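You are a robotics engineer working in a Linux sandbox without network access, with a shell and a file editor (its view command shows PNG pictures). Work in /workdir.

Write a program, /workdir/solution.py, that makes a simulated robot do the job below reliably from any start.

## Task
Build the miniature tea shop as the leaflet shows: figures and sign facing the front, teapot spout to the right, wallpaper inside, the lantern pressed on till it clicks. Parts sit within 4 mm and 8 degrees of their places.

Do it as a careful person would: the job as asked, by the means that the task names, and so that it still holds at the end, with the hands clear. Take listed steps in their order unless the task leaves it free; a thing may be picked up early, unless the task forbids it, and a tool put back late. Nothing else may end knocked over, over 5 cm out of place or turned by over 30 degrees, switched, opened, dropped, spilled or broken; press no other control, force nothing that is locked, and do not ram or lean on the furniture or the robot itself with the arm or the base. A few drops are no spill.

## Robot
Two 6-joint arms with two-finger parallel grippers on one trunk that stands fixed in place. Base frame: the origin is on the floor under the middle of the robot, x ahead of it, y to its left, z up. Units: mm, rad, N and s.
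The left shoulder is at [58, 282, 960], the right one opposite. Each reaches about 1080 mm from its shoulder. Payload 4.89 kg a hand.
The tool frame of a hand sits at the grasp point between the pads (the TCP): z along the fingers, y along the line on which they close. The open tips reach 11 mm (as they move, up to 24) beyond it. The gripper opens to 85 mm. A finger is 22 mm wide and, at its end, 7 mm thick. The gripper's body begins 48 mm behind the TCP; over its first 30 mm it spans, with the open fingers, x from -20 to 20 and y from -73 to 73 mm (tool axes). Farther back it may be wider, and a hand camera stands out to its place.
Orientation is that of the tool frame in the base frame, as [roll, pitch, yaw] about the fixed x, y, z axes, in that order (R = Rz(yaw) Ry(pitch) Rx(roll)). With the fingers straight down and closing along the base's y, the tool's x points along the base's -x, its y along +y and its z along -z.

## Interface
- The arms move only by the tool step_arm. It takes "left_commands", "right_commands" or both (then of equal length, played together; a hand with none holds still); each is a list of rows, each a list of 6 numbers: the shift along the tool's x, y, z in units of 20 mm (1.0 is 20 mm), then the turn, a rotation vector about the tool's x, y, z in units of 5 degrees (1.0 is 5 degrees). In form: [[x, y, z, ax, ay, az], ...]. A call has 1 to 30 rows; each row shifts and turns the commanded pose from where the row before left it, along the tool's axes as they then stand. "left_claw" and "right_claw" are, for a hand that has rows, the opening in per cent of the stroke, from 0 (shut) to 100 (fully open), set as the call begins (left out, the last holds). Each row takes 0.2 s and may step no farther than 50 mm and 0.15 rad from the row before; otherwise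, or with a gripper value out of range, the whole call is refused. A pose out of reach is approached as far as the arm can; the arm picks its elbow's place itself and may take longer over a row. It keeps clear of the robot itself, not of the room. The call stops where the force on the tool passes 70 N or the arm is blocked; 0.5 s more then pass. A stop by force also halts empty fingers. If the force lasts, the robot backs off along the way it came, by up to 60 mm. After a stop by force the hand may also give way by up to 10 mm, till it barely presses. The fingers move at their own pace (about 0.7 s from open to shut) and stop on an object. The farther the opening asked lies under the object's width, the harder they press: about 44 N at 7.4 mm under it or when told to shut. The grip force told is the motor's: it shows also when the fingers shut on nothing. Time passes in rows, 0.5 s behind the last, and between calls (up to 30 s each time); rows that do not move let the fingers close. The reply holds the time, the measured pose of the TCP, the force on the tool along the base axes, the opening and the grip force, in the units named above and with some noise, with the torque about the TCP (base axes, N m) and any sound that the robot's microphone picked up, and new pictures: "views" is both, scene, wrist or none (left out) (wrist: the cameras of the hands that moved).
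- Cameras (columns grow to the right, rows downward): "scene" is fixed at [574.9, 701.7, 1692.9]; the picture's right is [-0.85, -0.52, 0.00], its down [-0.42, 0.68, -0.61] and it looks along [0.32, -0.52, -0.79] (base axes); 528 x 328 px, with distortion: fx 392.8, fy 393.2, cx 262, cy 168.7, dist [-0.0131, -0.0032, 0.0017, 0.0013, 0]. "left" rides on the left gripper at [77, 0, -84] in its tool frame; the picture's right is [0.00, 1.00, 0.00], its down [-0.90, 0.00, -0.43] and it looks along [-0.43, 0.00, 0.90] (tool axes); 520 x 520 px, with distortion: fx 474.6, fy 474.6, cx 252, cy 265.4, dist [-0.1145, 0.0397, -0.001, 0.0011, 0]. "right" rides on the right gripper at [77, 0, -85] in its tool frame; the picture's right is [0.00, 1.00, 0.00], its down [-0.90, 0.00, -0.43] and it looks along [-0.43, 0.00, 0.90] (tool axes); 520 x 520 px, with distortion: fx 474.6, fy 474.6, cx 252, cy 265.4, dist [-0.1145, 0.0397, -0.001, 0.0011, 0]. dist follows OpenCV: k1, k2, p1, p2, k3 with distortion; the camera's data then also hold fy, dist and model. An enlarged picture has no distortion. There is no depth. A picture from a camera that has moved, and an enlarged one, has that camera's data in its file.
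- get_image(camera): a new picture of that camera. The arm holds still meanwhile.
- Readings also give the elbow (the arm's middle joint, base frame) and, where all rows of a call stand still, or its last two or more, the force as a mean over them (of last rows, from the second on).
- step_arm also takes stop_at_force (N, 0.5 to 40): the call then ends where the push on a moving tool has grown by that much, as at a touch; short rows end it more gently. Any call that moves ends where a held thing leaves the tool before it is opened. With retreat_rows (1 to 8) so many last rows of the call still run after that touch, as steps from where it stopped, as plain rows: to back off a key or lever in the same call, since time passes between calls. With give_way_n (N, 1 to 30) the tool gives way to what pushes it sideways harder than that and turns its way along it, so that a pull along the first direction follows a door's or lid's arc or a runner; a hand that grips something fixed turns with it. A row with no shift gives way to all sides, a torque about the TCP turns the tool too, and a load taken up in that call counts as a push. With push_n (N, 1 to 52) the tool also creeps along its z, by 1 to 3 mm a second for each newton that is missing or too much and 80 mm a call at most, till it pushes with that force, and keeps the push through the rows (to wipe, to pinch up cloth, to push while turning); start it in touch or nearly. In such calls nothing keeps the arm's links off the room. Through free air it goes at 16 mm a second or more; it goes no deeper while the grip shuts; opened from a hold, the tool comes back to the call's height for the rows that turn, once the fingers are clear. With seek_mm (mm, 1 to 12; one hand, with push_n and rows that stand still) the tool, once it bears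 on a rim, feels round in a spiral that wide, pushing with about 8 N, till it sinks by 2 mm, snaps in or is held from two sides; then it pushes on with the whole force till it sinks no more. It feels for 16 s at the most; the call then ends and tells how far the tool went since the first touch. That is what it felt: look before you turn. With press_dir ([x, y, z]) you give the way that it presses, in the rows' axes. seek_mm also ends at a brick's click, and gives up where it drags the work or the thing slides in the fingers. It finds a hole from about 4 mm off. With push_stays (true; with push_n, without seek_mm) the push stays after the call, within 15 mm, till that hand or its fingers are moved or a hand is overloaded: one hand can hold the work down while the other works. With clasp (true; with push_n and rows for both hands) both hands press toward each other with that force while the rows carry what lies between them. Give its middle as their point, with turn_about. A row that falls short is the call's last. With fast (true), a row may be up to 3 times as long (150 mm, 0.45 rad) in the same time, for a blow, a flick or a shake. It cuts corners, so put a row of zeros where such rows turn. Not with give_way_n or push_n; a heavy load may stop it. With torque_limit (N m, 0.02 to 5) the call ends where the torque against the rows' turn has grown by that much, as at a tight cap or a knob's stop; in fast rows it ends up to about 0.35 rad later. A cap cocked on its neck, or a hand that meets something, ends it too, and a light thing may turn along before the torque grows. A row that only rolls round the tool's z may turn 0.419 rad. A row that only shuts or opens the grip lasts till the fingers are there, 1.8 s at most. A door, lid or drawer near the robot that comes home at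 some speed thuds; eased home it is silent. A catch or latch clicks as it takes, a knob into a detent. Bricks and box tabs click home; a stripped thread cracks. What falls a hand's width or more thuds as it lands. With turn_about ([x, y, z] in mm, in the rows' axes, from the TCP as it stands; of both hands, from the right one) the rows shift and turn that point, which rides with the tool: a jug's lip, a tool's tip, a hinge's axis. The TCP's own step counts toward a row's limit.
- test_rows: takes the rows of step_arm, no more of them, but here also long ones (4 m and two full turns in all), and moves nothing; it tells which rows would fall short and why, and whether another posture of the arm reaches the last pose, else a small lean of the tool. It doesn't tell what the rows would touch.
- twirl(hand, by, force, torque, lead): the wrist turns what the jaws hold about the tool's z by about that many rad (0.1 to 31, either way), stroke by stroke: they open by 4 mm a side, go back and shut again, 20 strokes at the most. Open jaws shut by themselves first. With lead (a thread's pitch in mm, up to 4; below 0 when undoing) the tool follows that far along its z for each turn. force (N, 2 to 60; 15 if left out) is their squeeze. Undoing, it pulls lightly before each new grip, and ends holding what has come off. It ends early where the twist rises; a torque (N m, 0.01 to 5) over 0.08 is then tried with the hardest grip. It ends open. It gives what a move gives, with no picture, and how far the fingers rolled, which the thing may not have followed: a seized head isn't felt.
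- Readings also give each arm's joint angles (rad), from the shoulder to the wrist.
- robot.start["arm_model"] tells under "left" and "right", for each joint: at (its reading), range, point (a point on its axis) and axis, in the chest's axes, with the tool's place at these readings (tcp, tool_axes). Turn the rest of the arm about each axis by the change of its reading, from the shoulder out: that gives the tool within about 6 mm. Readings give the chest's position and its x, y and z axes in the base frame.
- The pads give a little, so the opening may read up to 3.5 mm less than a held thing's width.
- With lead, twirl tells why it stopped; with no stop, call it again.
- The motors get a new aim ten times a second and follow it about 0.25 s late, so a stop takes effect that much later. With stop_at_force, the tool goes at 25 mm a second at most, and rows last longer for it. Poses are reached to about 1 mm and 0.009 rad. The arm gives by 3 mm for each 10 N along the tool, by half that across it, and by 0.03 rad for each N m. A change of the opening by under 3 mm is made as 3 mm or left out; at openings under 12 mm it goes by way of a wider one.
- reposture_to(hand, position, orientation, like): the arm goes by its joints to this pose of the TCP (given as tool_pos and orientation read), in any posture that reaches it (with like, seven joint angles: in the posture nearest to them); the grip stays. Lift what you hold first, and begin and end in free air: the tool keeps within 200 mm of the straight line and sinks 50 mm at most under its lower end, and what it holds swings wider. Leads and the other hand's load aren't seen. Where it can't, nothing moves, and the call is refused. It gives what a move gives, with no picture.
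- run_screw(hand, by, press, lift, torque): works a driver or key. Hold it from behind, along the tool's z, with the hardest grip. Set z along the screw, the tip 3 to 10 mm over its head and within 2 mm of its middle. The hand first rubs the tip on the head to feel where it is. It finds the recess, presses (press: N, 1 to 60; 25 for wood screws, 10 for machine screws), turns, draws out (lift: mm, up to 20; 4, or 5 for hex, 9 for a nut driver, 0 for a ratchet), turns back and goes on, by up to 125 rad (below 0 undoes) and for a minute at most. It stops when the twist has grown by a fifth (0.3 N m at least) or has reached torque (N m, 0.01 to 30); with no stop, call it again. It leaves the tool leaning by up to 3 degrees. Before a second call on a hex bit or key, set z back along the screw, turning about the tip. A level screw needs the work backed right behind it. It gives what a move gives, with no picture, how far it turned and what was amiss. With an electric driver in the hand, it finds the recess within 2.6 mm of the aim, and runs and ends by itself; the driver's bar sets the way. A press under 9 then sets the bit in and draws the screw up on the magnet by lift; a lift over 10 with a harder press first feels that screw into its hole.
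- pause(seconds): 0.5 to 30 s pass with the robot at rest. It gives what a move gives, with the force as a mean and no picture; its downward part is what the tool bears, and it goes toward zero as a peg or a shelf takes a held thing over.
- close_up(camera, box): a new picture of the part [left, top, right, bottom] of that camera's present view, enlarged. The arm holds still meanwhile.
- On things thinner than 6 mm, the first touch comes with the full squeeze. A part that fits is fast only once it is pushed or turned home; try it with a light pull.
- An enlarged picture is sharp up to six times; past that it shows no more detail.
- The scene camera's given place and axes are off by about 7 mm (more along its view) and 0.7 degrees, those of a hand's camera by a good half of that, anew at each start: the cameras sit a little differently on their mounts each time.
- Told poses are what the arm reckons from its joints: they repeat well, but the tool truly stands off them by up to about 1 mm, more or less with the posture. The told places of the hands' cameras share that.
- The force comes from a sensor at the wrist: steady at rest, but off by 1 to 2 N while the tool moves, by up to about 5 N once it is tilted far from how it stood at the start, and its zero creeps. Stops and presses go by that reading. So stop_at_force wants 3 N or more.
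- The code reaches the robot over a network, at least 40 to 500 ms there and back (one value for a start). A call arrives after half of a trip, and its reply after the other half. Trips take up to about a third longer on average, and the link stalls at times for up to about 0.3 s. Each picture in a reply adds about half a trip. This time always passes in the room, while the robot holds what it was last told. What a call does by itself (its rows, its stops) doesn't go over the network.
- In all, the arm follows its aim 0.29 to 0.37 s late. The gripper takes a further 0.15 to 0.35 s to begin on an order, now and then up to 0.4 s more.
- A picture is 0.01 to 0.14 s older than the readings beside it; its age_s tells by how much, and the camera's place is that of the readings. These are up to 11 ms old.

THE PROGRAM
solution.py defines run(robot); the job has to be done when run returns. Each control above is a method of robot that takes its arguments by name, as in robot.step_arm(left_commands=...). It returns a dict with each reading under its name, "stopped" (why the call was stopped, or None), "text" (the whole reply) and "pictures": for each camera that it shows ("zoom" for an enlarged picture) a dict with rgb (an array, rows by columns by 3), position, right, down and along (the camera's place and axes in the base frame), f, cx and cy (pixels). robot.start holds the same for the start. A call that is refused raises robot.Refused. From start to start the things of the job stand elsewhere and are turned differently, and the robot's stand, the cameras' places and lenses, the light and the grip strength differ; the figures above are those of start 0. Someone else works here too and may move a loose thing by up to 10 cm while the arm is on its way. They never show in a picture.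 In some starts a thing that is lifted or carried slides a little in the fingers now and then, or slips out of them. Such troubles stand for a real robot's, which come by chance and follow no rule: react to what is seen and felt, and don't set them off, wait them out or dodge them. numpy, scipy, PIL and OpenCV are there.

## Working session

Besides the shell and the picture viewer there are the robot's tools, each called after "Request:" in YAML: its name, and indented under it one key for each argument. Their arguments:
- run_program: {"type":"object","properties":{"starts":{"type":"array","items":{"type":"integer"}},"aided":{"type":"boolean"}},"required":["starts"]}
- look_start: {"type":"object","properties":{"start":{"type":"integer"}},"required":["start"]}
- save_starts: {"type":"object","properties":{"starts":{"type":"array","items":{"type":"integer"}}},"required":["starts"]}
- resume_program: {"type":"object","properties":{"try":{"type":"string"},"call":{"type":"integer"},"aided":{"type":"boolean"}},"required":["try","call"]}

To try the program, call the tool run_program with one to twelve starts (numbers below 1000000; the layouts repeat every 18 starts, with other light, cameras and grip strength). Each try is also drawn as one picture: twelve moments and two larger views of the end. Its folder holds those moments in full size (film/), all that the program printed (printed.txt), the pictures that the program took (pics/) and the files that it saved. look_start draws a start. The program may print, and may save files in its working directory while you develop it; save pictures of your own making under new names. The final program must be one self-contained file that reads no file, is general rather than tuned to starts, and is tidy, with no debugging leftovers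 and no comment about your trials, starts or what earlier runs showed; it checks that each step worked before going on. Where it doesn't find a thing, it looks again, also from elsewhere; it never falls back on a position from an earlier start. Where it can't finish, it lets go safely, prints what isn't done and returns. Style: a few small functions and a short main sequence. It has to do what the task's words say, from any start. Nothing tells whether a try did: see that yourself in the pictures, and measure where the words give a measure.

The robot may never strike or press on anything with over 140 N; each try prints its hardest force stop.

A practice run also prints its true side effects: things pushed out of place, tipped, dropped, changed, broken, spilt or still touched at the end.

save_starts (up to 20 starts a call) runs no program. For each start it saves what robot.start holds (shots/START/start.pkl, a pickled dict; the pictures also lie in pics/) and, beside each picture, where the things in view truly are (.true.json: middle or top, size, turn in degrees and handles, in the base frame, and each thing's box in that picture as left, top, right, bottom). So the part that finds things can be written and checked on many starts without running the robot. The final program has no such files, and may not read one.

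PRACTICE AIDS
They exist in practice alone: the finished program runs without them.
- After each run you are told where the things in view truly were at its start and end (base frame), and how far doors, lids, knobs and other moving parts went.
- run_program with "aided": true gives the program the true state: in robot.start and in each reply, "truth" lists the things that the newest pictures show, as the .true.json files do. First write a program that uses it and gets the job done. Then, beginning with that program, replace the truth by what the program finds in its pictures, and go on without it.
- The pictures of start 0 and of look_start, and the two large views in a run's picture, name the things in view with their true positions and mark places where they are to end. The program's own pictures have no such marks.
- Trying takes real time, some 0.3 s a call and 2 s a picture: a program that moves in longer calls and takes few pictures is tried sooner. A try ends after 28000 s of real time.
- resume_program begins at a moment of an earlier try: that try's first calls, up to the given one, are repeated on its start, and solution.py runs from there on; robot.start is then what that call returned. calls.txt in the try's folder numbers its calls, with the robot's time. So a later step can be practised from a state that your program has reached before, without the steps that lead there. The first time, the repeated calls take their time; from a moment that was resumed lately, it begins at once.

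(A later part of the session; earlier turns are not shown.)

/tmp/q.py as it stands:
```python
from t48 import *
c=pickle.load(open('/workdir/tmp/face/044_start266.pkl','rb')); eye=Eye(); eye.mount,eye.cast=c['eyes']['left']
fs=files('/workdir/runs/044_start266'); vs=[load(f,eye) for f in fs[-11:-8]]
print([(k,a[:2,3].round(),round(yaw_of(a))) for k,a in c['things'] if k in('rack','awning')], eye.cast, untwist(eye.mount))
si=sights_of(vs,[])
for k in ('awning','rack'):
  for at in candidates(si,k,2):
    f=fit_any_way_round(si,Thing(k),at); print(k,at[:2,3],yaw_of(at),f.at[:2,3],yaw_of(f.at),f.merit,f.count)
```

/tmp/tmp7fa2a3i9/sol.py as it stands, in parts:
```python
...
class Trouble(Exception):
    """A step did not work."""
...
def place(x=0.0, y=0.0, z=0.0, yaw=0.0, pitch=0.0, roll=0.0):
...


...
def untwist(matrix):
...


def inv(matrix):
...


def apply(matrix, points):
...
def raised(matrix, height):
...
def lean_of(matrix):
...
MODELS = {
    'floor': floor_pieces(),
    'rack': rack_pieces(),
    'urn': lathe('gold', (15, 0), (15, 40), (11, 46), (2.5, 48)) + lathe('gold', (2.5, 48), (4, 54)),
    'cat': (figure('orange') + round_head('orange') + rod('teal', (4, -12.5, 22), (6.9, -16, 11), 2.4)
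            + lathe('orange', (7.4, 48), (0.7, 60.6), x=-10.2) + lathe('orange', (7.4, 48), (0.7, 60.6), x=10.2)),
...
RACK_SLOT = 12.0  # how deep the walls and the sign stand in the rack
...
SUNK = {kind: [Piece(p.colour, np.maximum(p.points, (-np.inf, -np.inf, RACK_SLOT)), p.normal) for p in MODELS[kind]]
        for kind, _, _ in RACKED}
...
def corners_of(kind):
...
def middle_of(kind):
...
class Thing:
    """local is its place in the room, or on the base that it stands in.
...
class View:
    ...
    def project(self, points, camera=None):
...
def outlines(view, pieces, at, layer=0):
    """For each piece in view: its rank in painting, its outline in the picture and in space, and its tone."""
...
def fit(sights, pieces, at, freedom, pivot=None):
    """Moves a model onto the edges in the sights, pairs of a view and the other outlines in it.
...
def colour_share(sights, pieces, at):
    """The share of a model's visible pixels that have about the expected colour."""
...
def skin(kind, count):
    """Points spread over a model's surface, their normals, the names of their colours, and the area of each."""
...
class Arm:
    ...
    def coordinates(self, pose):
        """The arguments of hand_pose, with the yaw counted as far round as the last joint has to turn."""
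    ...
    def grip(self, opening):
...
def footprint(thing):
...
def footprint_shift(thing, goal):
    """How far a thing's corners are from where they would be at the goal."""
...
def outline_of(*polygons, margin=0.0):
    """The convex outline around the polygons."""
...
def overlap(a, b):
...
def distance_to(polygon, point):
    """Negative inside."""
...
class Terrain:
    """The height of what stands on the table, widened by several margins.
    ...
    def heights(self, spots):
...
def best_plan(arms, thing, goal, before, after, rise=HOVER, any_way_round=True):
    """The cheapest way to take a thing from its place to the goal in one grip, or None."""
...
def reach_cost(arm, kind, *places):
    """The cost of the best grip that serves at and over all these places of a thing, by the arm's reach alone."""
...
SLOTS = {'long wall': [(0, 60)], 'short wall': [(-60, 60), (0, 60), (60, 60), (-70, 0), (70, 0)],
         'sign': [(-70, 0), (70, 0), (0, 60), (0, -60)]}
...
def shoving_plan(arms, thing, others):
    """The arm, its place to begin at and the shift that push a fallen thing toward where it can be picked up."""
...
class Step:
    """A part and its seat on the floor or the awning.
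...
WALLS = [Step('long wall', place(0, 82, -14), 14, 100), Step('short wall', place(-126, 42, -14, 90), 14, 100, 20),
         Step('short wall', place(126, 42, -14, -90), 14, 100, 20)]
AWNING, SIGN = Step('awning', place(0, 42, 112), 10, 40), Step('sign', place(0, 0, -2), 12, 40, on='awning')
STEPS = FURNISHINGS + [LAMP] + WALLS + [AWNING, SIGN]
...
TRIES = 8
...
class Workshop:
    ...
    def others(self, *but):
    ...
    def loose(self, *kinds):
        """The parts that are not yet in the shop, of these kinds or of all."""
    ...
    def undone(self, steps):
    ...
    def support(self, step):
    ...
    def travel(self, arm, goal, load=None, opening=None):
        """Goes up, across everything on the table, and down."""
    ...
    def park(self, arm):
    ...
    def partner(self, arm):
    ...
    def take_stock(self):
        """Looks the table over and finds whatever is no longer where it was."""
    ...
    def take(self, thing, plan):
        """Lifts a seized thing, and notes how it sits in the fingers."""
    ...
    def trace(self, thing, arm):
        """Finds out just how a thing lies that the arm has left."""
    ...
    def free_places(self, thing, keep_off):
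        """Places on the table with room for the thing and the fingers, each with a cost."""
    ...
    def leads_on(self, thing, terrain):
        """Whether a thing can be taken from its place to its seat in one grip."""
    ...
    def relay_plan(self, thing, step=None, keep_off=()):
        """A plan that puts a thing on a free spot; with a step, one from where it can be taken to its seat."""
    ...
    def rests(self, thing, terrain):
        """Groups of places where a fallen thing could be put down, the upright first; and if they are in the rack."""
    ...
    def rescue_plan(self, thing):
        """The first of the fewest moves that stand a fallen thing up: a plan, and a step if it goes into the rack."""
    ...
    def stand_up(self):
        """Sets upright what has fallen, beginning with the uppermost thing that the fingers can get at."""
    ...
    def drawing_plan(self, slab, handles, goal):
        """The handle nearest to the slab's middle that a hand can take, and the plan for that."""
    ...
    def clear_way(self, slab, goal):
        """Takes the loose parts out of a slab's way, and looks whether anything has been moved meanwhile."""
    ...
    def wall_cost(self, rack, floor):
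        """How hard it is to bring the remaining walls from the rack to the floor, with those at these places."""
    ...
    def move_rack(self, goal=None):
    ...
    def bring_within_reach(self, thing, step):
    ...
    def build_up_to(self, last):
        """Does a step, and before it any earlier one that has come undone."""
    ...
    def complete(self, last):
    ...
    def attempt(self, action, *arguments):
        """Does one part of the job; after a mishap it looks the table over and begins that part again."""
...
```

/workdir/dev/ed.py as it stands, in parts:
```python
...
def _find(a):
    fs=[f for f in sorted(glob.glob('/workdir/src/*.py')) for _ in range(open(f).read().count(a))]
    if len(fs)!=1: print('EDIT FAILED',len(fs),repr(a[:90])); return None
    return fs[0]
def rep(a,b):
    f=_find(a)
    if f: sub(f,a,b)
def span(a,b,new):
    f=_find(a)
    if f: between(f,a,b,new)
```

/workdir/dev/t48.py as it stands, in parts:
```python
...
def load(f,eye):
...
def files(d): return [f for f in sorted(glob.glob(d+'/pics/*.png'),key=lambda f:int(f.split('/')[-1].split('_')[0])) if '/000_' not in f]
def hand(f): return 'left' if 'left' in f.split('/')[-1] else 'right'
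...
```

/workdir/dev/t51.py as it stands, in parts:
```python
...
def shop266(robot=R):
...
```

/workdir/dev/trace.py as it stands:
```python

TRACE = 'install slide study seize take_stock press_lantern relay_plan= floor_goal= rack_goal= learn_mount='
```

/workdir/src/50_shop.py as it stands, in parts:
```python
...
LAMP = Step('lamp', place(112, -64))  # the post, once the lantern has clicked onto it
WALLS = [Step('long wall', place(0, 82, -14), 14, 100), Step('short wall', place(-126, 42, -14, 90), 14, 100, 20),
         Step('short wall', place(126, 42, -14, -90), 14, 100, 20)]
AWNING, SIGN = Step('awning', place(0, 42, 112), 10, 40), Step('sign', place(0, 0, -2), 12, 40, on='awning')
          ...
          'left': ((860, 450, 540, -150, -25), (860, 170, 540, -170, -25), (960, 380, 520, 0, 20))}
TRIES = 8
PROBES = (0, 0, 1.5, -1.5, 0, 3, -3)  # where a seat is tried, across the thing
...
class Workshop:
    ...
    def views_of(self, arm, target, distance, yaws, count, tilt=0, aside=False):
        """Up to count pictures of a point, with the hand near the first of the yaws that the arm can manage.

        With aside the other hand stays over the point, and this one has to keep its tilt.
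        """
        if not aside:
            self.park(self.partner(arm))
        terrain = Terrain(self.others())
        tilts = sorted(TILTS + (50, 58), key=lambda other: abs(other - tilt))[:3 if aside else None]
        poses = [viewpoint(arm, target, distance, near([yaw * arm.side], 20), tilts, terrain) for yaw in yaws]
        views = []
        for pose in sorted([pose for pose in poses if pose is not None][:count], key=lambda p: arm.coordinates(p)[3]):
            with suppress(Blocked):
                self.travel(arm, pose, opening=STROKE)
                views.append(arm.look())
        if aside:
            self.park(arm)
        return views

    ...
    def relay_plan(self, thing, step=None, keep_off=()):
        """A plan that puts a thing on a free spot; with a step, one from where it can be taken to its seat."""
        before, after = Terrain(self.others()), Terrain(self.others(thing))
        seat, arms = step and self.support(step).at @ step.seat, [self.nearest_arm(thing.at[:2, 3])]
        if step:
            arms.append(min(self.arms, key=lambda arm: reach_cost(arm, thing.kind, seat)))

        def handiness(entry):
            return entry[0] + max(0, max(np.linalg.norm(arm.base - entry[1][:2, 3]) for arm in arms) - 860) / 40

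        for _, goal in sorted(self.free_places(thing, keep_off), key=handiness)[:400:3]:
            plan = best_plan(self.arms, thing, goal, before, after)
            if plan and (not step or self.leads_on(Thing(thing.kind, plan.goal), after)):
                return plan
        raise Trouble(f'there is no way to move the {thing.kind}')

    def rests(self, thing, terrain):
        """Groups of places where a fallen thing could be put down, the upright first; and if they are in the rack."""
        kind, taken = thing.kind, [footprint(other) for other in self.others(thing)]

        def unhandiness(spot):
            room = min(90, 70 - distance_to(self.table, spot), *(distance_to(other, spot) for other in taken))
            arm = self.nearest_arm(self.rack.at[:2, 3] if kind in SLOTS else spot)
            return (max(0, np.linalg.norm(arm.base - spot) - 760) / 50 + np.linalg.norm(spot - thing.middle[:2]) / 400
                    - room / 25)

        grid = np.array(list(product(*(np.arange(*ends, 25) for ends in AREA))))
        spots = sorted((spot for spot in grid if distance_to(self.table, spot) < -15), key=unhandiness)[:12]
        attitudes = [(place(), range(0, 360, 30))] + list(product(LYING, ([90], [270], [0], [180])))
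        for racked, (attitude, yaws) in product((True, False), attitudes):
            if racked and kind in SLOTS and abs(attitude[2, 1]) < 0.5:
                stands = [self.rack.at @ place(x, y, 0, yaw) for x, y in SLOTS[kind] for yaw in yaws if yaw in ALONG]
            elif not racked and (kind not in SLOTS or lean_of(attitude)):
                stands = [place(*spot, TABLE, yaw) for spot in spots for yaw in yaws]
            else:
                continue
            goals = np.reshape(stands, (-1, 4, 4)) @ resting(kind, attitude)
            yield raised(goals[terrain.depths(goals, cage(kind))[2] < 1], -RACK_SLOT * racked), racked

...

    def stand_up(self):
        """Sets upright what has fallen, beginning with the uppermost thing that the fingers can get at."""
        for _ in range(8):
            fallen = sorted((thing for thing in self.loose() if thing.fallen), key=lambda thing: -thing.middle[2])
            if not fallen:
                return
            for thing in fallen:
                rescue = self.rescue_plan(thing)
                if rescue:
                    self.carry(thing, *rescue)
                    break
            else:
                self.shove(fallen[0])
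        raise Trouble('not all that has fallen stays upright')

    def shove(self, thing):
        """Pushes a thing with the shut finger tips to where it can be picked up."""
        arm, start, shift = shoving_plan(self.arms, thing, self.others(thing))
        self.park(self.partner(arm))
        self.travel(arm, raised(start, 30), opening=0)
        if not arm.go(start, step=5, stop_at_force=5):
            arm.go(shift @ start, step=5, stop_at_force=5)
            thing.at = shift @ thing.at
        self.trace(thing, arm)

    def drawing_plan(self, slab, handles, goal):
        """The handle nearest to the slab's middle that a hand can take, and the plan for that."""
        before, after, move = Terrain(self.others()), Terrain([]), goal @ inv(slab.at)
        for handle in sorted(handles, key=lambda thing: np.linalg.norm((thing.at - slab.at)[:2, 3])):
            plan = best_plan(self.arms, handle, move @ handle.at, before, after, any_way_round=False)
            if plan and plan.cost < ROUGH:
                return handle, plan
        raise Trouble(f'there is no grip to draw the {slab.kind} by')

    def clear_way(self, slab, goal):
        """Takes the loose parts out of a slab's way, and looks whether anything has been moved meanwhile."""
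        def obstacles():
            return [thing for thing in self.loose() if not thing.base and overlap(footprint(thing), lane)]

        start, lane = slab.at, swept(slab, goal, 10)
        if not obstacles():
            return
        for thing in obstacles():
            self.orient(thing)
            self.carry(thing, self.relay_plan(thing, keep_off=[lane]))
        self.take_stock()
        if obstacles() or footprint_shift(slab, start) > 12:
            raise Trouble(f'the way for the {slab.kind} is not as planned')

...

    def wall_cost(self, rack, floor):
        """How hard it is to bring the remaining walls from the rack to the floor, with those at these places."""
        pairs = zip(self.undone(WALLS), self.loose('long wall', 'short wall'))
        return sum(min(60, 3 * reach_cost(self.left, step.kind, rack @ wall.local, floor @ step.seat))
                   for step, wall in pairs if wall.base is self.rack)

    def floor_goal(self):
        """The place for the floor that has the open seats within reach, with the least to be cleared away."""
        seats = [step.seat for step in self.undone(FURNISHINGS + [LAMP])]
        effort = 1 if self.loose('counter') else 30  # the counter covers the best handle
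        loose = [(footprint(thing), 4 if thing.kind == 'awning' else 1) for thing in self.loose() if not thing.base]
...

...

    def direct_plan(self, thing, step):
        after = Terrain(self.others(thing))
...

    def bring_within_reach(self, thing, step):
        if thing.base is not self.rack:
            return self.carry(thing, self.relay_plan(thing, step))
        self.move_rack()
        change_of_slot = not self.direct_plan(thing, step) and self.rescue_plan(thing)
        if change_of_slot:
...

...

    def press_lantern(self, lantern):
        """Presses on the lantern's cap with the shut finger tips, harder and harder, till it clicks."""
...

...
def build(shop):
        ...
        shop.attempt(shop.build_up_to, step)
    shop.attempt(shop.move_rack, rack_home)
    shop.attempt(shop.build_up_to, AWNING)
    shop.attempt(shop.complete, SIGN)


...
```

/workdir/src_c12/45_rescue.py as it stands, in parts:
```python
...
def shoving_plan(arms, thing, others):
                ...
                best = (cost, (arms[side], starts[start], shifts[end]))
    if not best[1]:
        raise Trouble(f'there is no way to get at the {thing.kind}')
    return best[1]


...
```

```bash
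cd /workdir/dev; cp /tmp/q.py q.py; python q.py
```

```text
[('rack', array([935., 432.]), -83), ('awning', array([754., 531.]), 77)] [-0.01897001  0.00948429 -0.02250385] [-2.56137713 -2.07062867 -1.84375275  0.11081165 -0.26635202  0.05339013]
awning [767. 341.] 119.56521739130434 [766.57568569 340.26978929] 120.2118446772298 0.1783975862113466 567
awning [779. 320.] 121.37681159420289 [785.20408045 317.87174366] 121.29450572601282 0.09116393905413896 391
rack [935. 425.] 96.42857142857143 [933.12536028 425.9732259 ] -83.92689855900119 0.7670719023407907 1834
rack [938. 386.] 96.42857142857143 [935.14012127 407.14768306] -83.93448229717231 0.5260598387922987 1379
```

```bash
cd /workdir/dev; cat >> q.py <<'E'
at=place(766.6,340.3,740,120.2); ims=[]
print(fit(si,MODELS['awning'],at,(3,3,0,0,0,3))[1:],colour_share(si,MODELS['awning'],at))
a,sh,n=fit(si,MODELS['awning'],at,(8,8,8,8,8,8)); print(untwist(inv(at)@a).round(1),sh,n)
for v in vs:
    im=v.rgb[...,::-1].astype(np.uint8).copy(); im=cv2.resize(im,None,fx=2,fy=2)
    for o in outlines(v,MODELS['awning'],at): cv2.polylines(im,[(o[1]*2+.5).round().astype(np.int32)],True,(0,255,0),1)
    u=(v.project(at[:3,3])[0]*2).astype(int).clip(200,960); ims.append(im[u[1]-200:u[1]+200,u[0]-200:u[0]+200])
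cv2.imwrite('/workdir/tmp/a.png',np.hstack(ims))
E
python q.py | tail -2
```

```text
(0.2785679254536538, 568) 0.6432906796346839
[ 0.   0.2 11.9  2.   4.2 -0.3] 0.8342067651262506 1751
```

View /workdir/tmp/a.png

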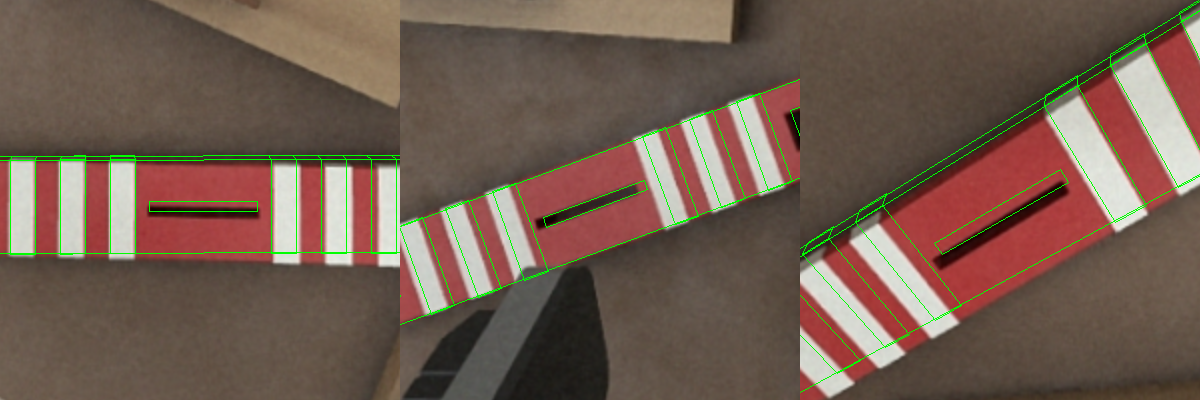

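```bash
cd /workdir/dev; sed -i 's/^detect(vs\[:3\].*$/aw.at=place(760,352,740,120)/' t50.py; python t50.py; python t51.py
```

```text
0.29684601113172543 [735.36199731  37.68882654 790.40660036] 55.04137379440242
[] [(0, 99.0), (0, 99.0), (0, 99.0), (0, 99.0)] 5.3
['counter'] [(0, 99.0), (0, 99.0), (0, 99.0), (0, 99.0)] 1.3
['teapot'] [(0, 99.0), (0, 99.0), (0, 99.0), (0, 99.0)] 1.3
['dresser'] [(0, 99.0), (0, 99.0), (0, 99.0), (0, 99.0)] 1.2
['long wall'] [(4, 2.4), (0, 99.0), (4, 2.4), (0, 99.0)] 1.3
['cake'] [(0, 99.0), (0, 99.0), (0, 99.0), (0, 99.0)] 1.5
['rabbit'] [(0, 99.0), (0, 99.0), (0, 99.0), (0, 99.0)] 1.4
['table'] [(0, 99.0), (0, 99.0), (0, 99.0), (0, 99.0)] 1.4
['counter', 'teapot'] [(0, 99.0), (0, 99.0), (0, 99.0), (0, 99.0)] 1.2
['counter', 'dresser'] [(0, 99.0), (0, 99.0), (0, 99.0), (0, 99.0)] 1.1
['counter', 'long wall'] [(26, 2.2), (0, 99.0), (26, 2.2), (0, 99.0)] 1.2
['counter', 'cake'] [(0, 99.0), (0, 99.0), (0, 99.0), (0, 99.0)] 1.2
['teapot', 'dresser'] [(0, 99.0), (0, 99.0), (0, 99.0), (0, 99.0)] 1.2
['teapot', 'long wall'] [(4, 2.4), (0, 99.0), (4, 2.4), (0, 99.0)] 1.1
['teapot', 'cake'] [(0, 99.0), (0, 99.0), (0, 99.0), (0, 99.0)] 1.3
['dresser', 'long wall'] [(93, 1.7), (0, 99.0), (98, 1.7), (0, 99.0)] 1.6
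['dresser', 'cake'] [(0, 99.0), (0, 99.0), (0, 99.0), (0, 99.0)] 1.4
['long wall', 'cake'] [(4, 2.4), (0, 99.0), (4, 2.4), (0, 99.0)] 1.4
97 cat2 urn-- dres-- coun-- cake0 teap0 stoo-- tabl0 stoo-- frog0 rabb0 plan-- bush0 lamp0 long0 shor0 shor0
-86 cat2 urn-- dres-- coun-- cake0 teap0 stoo-- tabl0 stoo-- frog0 rabb0 plan-- bush0 lamp0 long0 shor0 shor0
-175 cat2 urn-- dres-- coun-- cake0 teap0 stoo-- tabl0 stoo-- frog0 rabb0 plan-- bush0 lamp0 long0 shor1 shor0
0 cat2 urn-- dres-- coun-- cake0 teap0 stoo-- tabl0 stoo-- frog0 rabb0 plan-- bush0 lamp0 long0 shor0 shor0
```

```bash
cd /workdir; cp -r src src_c13a; cd dev; cat > e_.py <<'E'
from ed import *
# shoving_plan gives None where there is no push
rep("""    \"\"\"The arm, its place to begin at and the shift that push a fallen thing toward where it can be picked up.\"\"\"""",
    """    \"\"\"The arm, its place to begin at and the shift that push a thing toward where it can be picked up; or None.\"\"\"""")
rep("""    if not best[1]:
        raise Trouble(f'there is no way to get at the {thing.kind}')
""","")
rep("""        \"\"\"A plan that puts a thing on a free spot; with a step, one from where it can be taken to its seat.\"\"\"""",
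    """        \"\"\"A plan that puts a thing on a free spot, with a step one from where it can go to its seat; or None.\"\"\"""")
rep("""        raise Trouble(f'there is no way to move the {thing.kind}')
""",'''        return None

    def relay(self, thing, step=None, keep_off=()):
        """Puts a thing on a free spot. Failing that, it makes room at its seat or its place for the next try."""
        plan = self.relay_plan(thing, step, keep_off)
        if plan:
            return self.carry(thing, plan)
        seat = step and self.support(step).at @ step.seat
        if step and not self.leads_on(Thing(thing.kind, seat), Terrain(self.others(thing))):
            self.make_room(thing, seat)
        else:
            self.free_one([thing])
        raise Trouble(f'there was no room to move the {thing.kind}')
''')
span("    def stand_up(self):","        self.park(self.partner(arm))\n        self.travel(arm, raised(start, 30)",'''    def stand_up(self):
        """Sets upright what has fallen, beginning with the uppermost thing that the fingers can get at."""
        for _ in range(TRIES):
            fallen = sorted((thing for thing in self.loose() if thing.fallen), key=lambda thing: -thing.middle[2])
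            if not fallen:
                return
            self.free_one(fallen)
        raise Trouble('not all that has fallen stays upright')

    def free_one(self, things):
        """Moves the first of the things that any grip can take. If there is none, it works toward the first."""
        for thing in things:
            rescue = self.rescue_plan(thing)
            if rescue:
                return self.carry(thing, *rescue)
        thing = things[0]
        push = shoving_plan(self.arms, thing, self.others(thing))
        if push and thing.fallen or not self.make_room(thing, thing.at):  # a push might topple what stands
            if not push:
                raise Trouble(f'there is no way to get at the {thing.kind}')
            self.shove(thing, *push)

    def looming(self, thing, at):
        """The uncovered parts that rise more steeply than at 45 degrees from a thing's place, the steepest first."""
        middle, ground, slopes = apply(at, middle_of(thing.kind)), apply(at, corners_of(thing.kind))[:, 2].min(), {}
        for other in self.others(thing, self.floor, self.rack):
            spots = apply(other.at, skin(other.kind, 130)[0])
            top, cover = spots[:, 2].max(), Terrain(self.others(other)).heights(spots)[0].max()
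            if other.base is not self.rack and cover < top + 3:
                slopes[other] = (top - ground) / max(distance_to(footprint(other), middle), 10)
        return sorted((other for other in slopes if slopes[other] > 1), key=slopes.get, reverse=True)

    def make_room(self, thing, at):
        """Takes a part away from beside a thing's place, even out of the shop. Tells whether it could."""
        for other in self.looming(thing, at):
            self.fitted = {step: part for step, part in self.fitted.items() if part is not other}
            if other.kind in SUNK and any(sign.base is self.rack for sign in self.loose('sign')):
                self.move_rack()
            rescue = self.rescue_plan(other)
            if rescue:
                self.carry(other, *rescue)
                if thing.fallen:  # it may have leant on that part
                    self.trace(thing, rescue[0].arm)
                return True
        return False

    def shove(self, thing, arm, start, shift):
        """Pushes a thing with the shut finger tips to where it can be picked up."""
''')
rep("            self.carry(thing, self.relay_plan(thing, keep_off=[lane]))","            self.relay(thing, keep_off=[lane])")
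rep("            return self.carry(thing, self.relay_plan(thing, step))","            return self.relay(thing, step)")
span("    def wall_cost(self, rack, floor):","    def floor_goal",'''    def wall_cost(self, rack, floor):
        """How hard it is to take the loose walls between the rack and the floor, with those at these places."""
        slots = [wall.local if wall.base is self.rack else place(*SLOTS[wall.kind][-1], -RACK_SLOT)
                 for wall in self.loose('long wall', 'short wall')]
        return sum(min(60, 3 * reach_cost(self.left, step.kind, rack @ slot, floor @ step.seat))
                   for step, slot in zip(self.undone(WALLS), slots))

''')
rep("""WALLS = [Step('long wall', place(0, 82, -14), 14, 100), Step('short wall', place(-126, 42, -14, 90), 14, 100, 20),
         Step(""","""WALLS = [Step('long wall', place(0, 82, -14), 14, 100, -8), Step('short wall', place(-126, 42, -14, 90), 14, 100, 20),
         Step(""")
rep("TRIES = 8","TRIES = 10")
rep("""    def direct_plan(self""",'''    def return_rack(self, home):
        if footprint_shift(self.rack, home) > 20:
            self.move_rack(home)

    def direct_plan(self''')
rep("""    def press_lantern(self""",'''    def finish(self, rack_home):
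        """The rack has to be back before it gives up the sign, which is its handle."""
        self.build_up_to(AWNING)
        self.return_rack(rack_home)
        self.complete(SIGN)

    def press_lantern(self''')
rep("    shop.attempt(shop.move_rack, rack_home)","    shop.attempt(shop.return_rack, rack_home)")
rep("    shop.attempt(shop.complete, SIGN)","    shop.attempt(shop.finish, rack_home)")
E
python e_.py
cat > t52.py <<'E'
# dry run of the recoveries
from t51 import *
def dry(s,home,*actions):
    def carry(thing,plan,step=None):
        sup=step and s.support(step); e=lambda p:plan.arm.coordinates(p)[3:].round().astype(int)
        print('  ',thing.kind,plan.arm.name,f'w{plan.width} c{plan.cost:.1f}',e(thing.at@plan.grip),e(plan.goal@plan.grip),plan.grip[:3,3].round(),'->',sup and sup.kind,plan.goal[:3,3].round(),round(lean_of(plan.goal)),flush=True)
        thing.local,thing.base=(inv(sup.at)@plan.goal if step else plan.goal),sup
    def slide(slab,handle,goal):
        if footprint_shift(slab,goal)>=8: s.drawing_plan(slab,handle,goal); s.clear_way(slab,goal); print('   slide',slab.kind,(goal-slab.at)[:2,3].round()); slab.at=goal
    def shove(thing,arm,start,shift): print('   shove',thing.kind,shift[:2,3].round()); thing.at=shift@thing.at
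    s.carry,s.slide,s.shove=carry,slide,shove; s.study=s.trace=s.check_shop=s.take_stock=s.withdraw=s.press_lantern=lambda *a:None
    for a in actions:
        t0=time.time(); s.attempt(*a); print('done',round(time.time()-t0),'s')
if __name__=='__main__':
    s=shop266(); home=s.rack.at
    if sys.argv[1]!='cat':
        cat=s.loose('cat')[0]; cat.local,cat.base=STEPS[1].seat,s.floor; s.fitted[STEPS[1]]=cat
        t=s.fitted.pop(next(x for x in STEPS if x.kind==sys.argv[1])); t.local,t.base=place(800,-250,740),None
    dry(s,home,(s.stand_up,),(s.finish,home))
E
(timeout 560 python t52.py urn > /tmp/o1 2>&1 &); timeout 560 python t52.py cat; sleep 20; cat /tmp/o1
```

```text
   slide rack [-60.  60.]
   long wall left w8 c0.9 [97  0  0] [-83   0   0] [ -0.   0. 122.] -> rack [934. 499. 750.] 0
   cat left w36 c3.9 [125  -6 -10] [-150  -60    0] [18. 10. 42.] -> None [ 735. -176.  740.] 0
done 20 s
   cat left w36 c0.4 [110 -20   0] [ 27 -20   0] [ 0. -1. 53.] -> floor [722.  60. 762.] 0
   long wall left w8 c0.2 [-83   0   0] [97  0  0] [ -0.   0. 109.] -> floor [692.  56. 748.] 0
   awning left w52 c0.0 [120   0   0] [97  0  0] [-0.  0. 22.] -> floor [732.  61. 874.] 0
   slide rack [ 60. -60.]
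   sign left w5 c0.0 [-83   0   0] [97  0  0] [-0.  0. 42.] -> awning [732.  61. 872.] 0
done 3 s
```

```bash
cd /workdir/dev; sleep 100; cat /tmp/o1; pgrep -f t52.py
```

```text
done 0 s
   slide rack [-60.  60.]
   long wall left w8 c0.9 [97  0  0] [-83   0   0] [ -0.   0. 122.] -> rack [934. 499. 750.] 0
14509
14512
```

```bash
cd /workdir/dev; pkill -f t52.py; cat > e_.py <<'E'
from ed import *
span("    def relay(self, thing","    def rests(self",'''    def relay(self, thing, step=None, keep_off=()):
        """Puts a thing on a free spot. If it is hemmed in, it is freed for the next try."""
        plan = self.relay_plan(thing, step, keep_off)
        if not plan:
            self.free_one([thing])
            raise Trouble(f'there was no room to move the {thing.kind}')
        self.carry(thing, plan)

''')
rep("""    def bring_within_reach(self, thing, step):
""","""    def bring_within_reach(self, thing, step):
        seated = Thing(thing.kind, self.support(step).at @ step.seat)
        if not self.leads_on(seated, Terrain(self.others(thing))) and self.make_room(thing, seated.at):
            raise Trouble(f'there was no room to fit the {thing.kind}')
""")
E
python e_.py; cat >> t52.py <<'E'
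E
(for k in urn counter; do echo $k; timeout 280 python t52.py $k; done > /tmp/o1 2>&1 &); timeout 300 python t52.py dresser | cut -c1-60; sleep 45; cut -c1-60 /tmp/o1
```

```text
done 0 s
   slide rack [-60.  60.]
   long wall left w8 c0.9 [97  0  0] [-83   0   0] [ -0.   0
Mishap: there was no room to fit the dresser.
   dresser right w24 c0.0 [0 0 0] [97  0  0] [-0.  0. 68.] -
   long wall left w8 c0.2 [-83   0   0] [97  0  0] [ -0.   0
   awning left w52 c0.0 [120   0   0] [97  0  0] [-0.  0. 22
   slide rack [ 60. -60.]
   sign left w5 c0.0 [-83   0   0] [97  0  0] [-0.  0. 42.] 
done 13 s
urn
done 0 s
   slide rack [-60.  60.]
   long wall left w8 c0.9 [97  0  0] [-83   0   0] [ -0.   0
Mishap: there was no room to fit the urn.
   urn right w30 c0.0 [0 0 0] [97  0  0] [-0.  0. 42.] -> fl
   long wall left w8 c0.2 [-83   0   0] [97  0  0] [ -0.   0
   awning left w52 c0.0 [120   0   0] [97  0  0] [-0.  0. 22
   slide rack [ 60. -60.]
   sign left w5 c0.0 [-83   0   0] [97  0  0] [-0.  0. 42.] 
done 15 s
counter
done 0 s
   teapot right w24 c0.7 [67  0  0] [-30   0   0] [-0.  0. 2
Mishap: there was no room to fit the counter.
   cat right w36 c0.6 [187   0   0] [90  0  0] [-0. -0. 57.]
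```

```bash
cd /workdir/dev; pkill -f t52.py; sleep 1; pkill -f t52.py; cat > e_.py <<'E'
from ed import *
rep("""        if not self.leads_on(seated, Terrain(self.others(thing))) and self.make_room(thing, seated.at):
""","""        earlier = [self.fitted.get(other) for other in STEPS[:STEPS.index(step)]]
        if not self.leads_on(seated, Terrain(self.others(thing))) and self.make_room(thing, seated.at, earlier):
""")
rep("""    def make_room(self, thing, at):
        \"\"\"Takes a part away from beside a thing's place, even out of the shop. Tells whether it could.\"\"\"
        for other in self.looming(thing, at):""","""    def make_room(self, thing, at, spared=()):
        \"\"\"Takes a part away from beside a thing's place, even out of the shop. Tells whether it could.\"\"\"
        for other in self.looming(thing, at, spared):""")
rep("def looming(self, thing, at):","def looming(self, thing, at, spared):")
rep("for other in self.others(thing, self.floor, self.rack):","for other in self.others(thing, self.floor, self.rack, *spared):")
E
python e_.py; cat > t53.py <<'E'
# the state of 044_start270 at its end
from t52 import *
def shop270(robot=R):
    c=pickle.load(open('/workdir/tmp/face/044_start270.pkl','rb')); s=Workshop(robot)
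    for t,(k,at) in zip(s.things,c['things']): t.local=at
    s.table=outline_of(*map(footprint,s.things)); s.floor.at=place(758,147,762,-88)
    for x in STEPS[:5]: t=s.loose(x.kind)[0]; t.local,t.base=x.seat,s.floor; s.fitted[x]=t
    for a in s.arms: a.swing=max(a.swing,(s.table[:,1]*a.side).max()+225); a.eye.mount,a.eye.cast=c['eyes'][a.name]
    return s
if __name__=='__main__':
    s=shop270(); fs=files('/workdir/runs/044_start270')[-13:]; ov=s.overview
    s.overview=lambda arm:[load(f,arm.eye) for f in fs[:6] if hand(f)==arm.name]; s.take_stock()
    dry(s,None,(s.build_up_to,STEPS[5]))
E
(timeout 400 python t52.py counter > /tmp/o1 2>&1 &); python t48.py 044_start270 2>&1 | tail -1; timeout 400 python t53.py; cut -c1-60 /tmp/o1
```

```text
044_start270 ['1160/238', '250/19', '280/45', '50/9'] end 2 1 0/0
   teapot right w24 c3.2 [-45   0   0] [-45   0   0] [-0. -0. 27.] -> None [ 689. -108.  740.] 0
   teapot left w24 c0.0 [-85   0   0] [-88   0   0] [-0.  0. 27.] -> floor [763. 185. 793.] 0
done 3 s
done 0 s
   teapot right w24 c0.7 [67  0  0] [-30   0   0] [-0.  0. 2
Mishap: there was no room to fit the counter.
   cake right w26 c0.3 [77  0  0] [-20   0   0] [-0.  0. 27.
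Mishap: there was no room to fit the counter.
   rabbit left w36 c0.6 [27  0  0] [-70   0   0] [-0.  0. 54
Mishap: there was no room to fit the counter.
   counter right w32 c2.8 [0 0 0] [-83   0   0] [36.  0. 41.
   cake right w26 c0.0 [0 0 0] [102   0   0] [-0.  0. 27.] -
   teapot right w24 c0.0 [0 0 0] [97  0  0] [-0.  0. 27.] ->
   rabbit left w36 c0.0 [90  0  0] [-173    0    0] [-0. -0.
   awning left w52 c0.0 [120   0   0] [97  0  0] [-0.  0. 22
   sign left w5 c0.0 [-83   0   0] [97  0  0] [-0.  0. 42.] 
done 60 s
```

```bash
cd /workdir/dev; cat e8.py | head -30; cat e10.py; cat > t54.py <<'E'
# hem a part in with random neighbours and see whether it still gets fitted
from t53 import *
import io,contextlib
for seed in range(int(sys.argv[1]),int(sys.argv[2])):
    r=np.random.default_rng(seed); s=shop270()
    for t in s.loose():
        if not t.base and overlap(outline_of(footprint(t),margin=10),footprint(s.floor)): t.at=min(s.free_places(t,()),key=lambda e:e[0])[1]
    k=[2,3,5,5,6,9,12,19][seed%8]
    for x in STEPS[k:5]: t=s.fitted.pop(x); t.local,t.base=place(900,-200,740),None; t.at=min(s.free_places(t,()),key=lambda e:e[0])[1]
    for x in s.undone(STEPS[:k]): t=s.loose(x.kind)[0]; t.local,t.base=x.seat,s.floor; s.fitted[x]=t
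    t=s.loose(STEPS[k].kind)[0]; T=Terrain(s.others(t)); feet=[footprint(o) for o in s.others(t)]; n=0
    while n<60:
        t.at=place(r.uniform(660,1060),r.uniform(-380,500),740,r.uniform(0,360)); a,b=(outline_of(footprint(t),margin=m) for m in (6,15))
        if distance_to(s.table,t.middle)>0 or any(overlap(a,f) for f in feet) or not any(overlap(b,f) for f in feet): continue
        n+=1
        if not best_plan(s.arms,t,t.at,T,T): break
    else: print(seed,t.kind,'never hemmed'); continue
    o=io.StringIO(); at=t.at[:2,3].round()
    with contextlib.redirect_stdout(o):
        try: dry(s,None,(s.build_up_to,STEPS[k]))
        except Trouble as e: print('!!!!',e)
    print(seed,t.kind,at,' | '.join(l.strip()[:26] for l in o.getvalue().splitlines()),flush=True)
E
(timeout 570 python t54.py 0 16 > /tmp/o1 2>&1 &); timeout 570 python t54.py 16 32; cat /tmp/o1
```

```text
_FL = [(908,104),(864,-40),(820,47),(897,149),(890,60),(919,31),(856,49),(907,91),(883,47),(889,-6),(794,64),(915,126),(903,55),(857,111),(818,94),(876,155),(858,55),(827,21)]
def _layout(robot):
    c = [t['centre'] for t in robot.start['truth'] if 'floor' in t['name']][0]
    return int(np.argmin(np.linalg.norm(np.array(_FL) - c[:2], axis=1)))
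def experiment(robot):
    r = np.random.default_rng(int(abs(robot.start['left_tool_pos'][0]) * 10) + int(robot.start['pictures']['left']['f'] * 10))
    u = lambda n=1: list(r.uniform(0.2, 1, n)); lay = _layout(robot); globals()['TRIES'] = 5
    if lay in (15, 11):
        fetch, install, st = Workshop.fetch_floor, Workshop.install, set()
        Workshop.fetch_floor = lambda shop: len(shop.fitted) >= 15 and fetch(shop)
        def install2(shop, step):
            n = STEPS.index(step)
            if n in (16, 19) and n not in st:
                st.add(n); LOG('INJECTED drag')
                shop.slide(shop.floor, [t for t in shop.fitted.values() if t.kind in BOXES], place(-25 if n == 16 else 30, -40) @ shop.floor.at @ place(yaw=8))
            install(shop, step)
        Workshop.install = install2
    elif lay not in (1, 3):
        INJECT['short wall'] = [u()[0]] if r.random() < 0.4 else u(2); INJECT['counter'] = u()
        if r.random() < 0.7: INJECT['awning'] = u()
    LOG('INJECTED plan', lay, {k: np.round(v, 2).tolist() for k, v in INJECT.items()})
    _run(robot)
def experiment(robot):
    shop = _restore(robot, '/workdir/runs/036_start204/ck_r675.pkl')
    shop.join_lamp(); shop.build_up_to(LAMP)
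    rack_home = shop.rack.at
    shop.attempt(shop.review)
    shop.attempt(shop.build_up_to, LAMP)
    shop.attempt(shop.move_rack)
    for step in WALLS:
        shop.attempt(shop.build_up_to, step)
    shop.attempt(shop.move_rack, rack_home)
    shop.attempt(shop.build_up_to, AWNING)
    shop.attempt(shop.complete, SIGN)
16 dresser [1047.  344.] Mishap: there is no way to | Mishap: there is no way to | Mishap: there is no way to | Mishap: there is no way to | Mishap: there is no way to | Mishap: there is no way to | Mishap: there is no way to | Mishap: there is no way to | Mishap: there is no way to | Mishap: there is no way to | !!!! there is no way to ge
17 counter never hemmed
18 teapot [ 761. -182.] teapot right w24 c1.4 [-64 | Mishap: there was no room  | teapot right w24 c0.3 [-10 | done 19 s
19 teapot [1024.  296.] Mishap: there is no way to | Mishap: there is no way to | Mishap: there is no way to | Mishap: there is no way to | Mishap: there is no way to | Mishap: there is no way to | Mishap: there is no way to | Mishap: there is no way to | Mishap: there is no way to | Mishap: there is no way to | !!!! there is no way to ge
20 stool [ 984. -174.] stool right w26 c2.9 [-116 | Mishap: there was no room  | stool left w26 c0.0 [0 0 0 | done 15 s
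21 frog [1025.  319.] Mishap: there is no way to | Mishap: there is no way to | Mishap: there is no way to | Mishap: there is no way to | Mishap: there is no way to | Mishap: there is no way to | Mishap: there is no way to | Mishap: there is no way to | Mishap: there is no way to | Mishap: there is no way to | !!!! there is no way to ge
0 dresser [ 979. -177.] dresser right w24 c2.0 [19 | dresser left w24 c0.0 [45  | done 2 s
1 counter never hemmed
2 teapot [ 938. -286.] teapot right w24 c1.4 [78  | Mishap: there was no room  | teapot right w24 c0.3 [-10 | done 9 s
3 teapot [826. 366.] shove teapot [ -4. -50.] | Mishap: there was no room  | teapot left w24 c0.0 [75   | done 28 s
4 stool [1026.  340.] Mishap: there is no way to | Mishap: there is no way to | Mishap: there is no way to | Mishap: there is no way to | Mishap: there is no way to | Mishap: there is no way to | Mishap: there is no way to | Mishap: there is no way to | Mishap: there is no way to | Mishap: there is no way to | !!!! there is no way to ge
5 frog [ 990. -177.] frog right w36 c4.2 [84 42 | done 1 s
6 lamp post [1037.  372.] Mishap: there is no way to | Mishap: there is no way to | Mishap: there is no way to | Mishap: there is no way to | Mishap: there is no way to | Mishap: there is no way to | Mishap: there is no way to | Mishap: there is no way to | Mishap: there is no way to | Mishap: there is no way to | !!!! there is no way to ge
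7 awning [893. -10.] awning right w52 c1.7 [66  | Mishap: there was no room  | awning left w52 c0.0 [0 0  | done 11 s
8 dresser [1056.  399.] Mishap: there is no way to | Mishap: there is no way to | Mishap: there is no way to | Mishap: there is no way to | Mishap: there is no way to | Mishap: there is no way to | Mishap: there is no way to | Mishap: there is no way to | Mishap: there is no way to | Mishap: there is no way to | !!!! there is no way to ge
9 counter never hemmed
10 teapot [880.  54.] teapot left w24 c2.4 [43   | Mishap: there was no room  | teapot left w24 c0.0 [0 0  | done 11 s
```

```bash
cd /workdir; ls; ls src dev; wc -l src/*.py solution.py; cat dev/build.sh
```

```text
__pycache__
dev
pics
runs
shots
solution.py
src
src_c10
src_c11
src_c12
src_c13a
src_c2
src_c3
src_c5
src_c7
src_c9
start0
tmp
dev:
build.sh
debug.py
dry.py
e1.py
e10.py
e11.py
e2.py
e3.py
e4.py
e5.py
e6.py
e7.py
e8.py
e9.py
e_.py
ed.py
ev.py
fin.py
geo.py
lay.py
leaf.py
lg.sh
lib0.py
lib1.py
mont.py
nat.py
pick.py
q.py
q2.py
show.py
side.py
sum.py
t.py
t1.py
t10.py
t11.py
t12.py
t13.py
t14.py
t15.py
t16.py
t17.py
t18.py
t19.py
t2.py
t20.py
t21.py
t22.py
t23.py
t24.py
t25.py
t26.py
t27.py
t28.py
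t29.py
t3.py
t30.py
t31.py
t32.py
t33.py
t34.py
t35.py
t36.py
t37.py
t38.py
t39.py
t4.py
t40.py
t41.py
t42.py
t43.py
t44.py
t45.py
t46.py
t47.py
t48.py
t49.py
t5.py
t50.py
t51.py
t52.py
t53.py
t54.py
t6.py
t7.py
t8.py
t9.py
trace.py

src:
00_head.py
10_models.py
20_vision.py
25_search.py
27_hunt.py
30_arm.py
40_plan.py
45_rescue.py
50_shop.py
    88 src/00_head.py
   267 src/10_models.py
   212 src/20_vision.py
   153 src/25_search.py
    96 src/27_hunt.py
   140 src/30_arm.py
   232 src/40_plan.py
   122 src/45_rescue.py
   886 src/50_shop.py
  2145 solution.py
  4341 total
#!/bin/bash
# build.sh            -> final file;  build.sh dev [experiment.py] -> with the logging harness
cd /workdir; cat src/*.py > solution.py
if [ "$1" = dev ]; then cat dev/trace.py dev/debug.py $2 >> solution.py; fi
python -m py_compile solution.py
```

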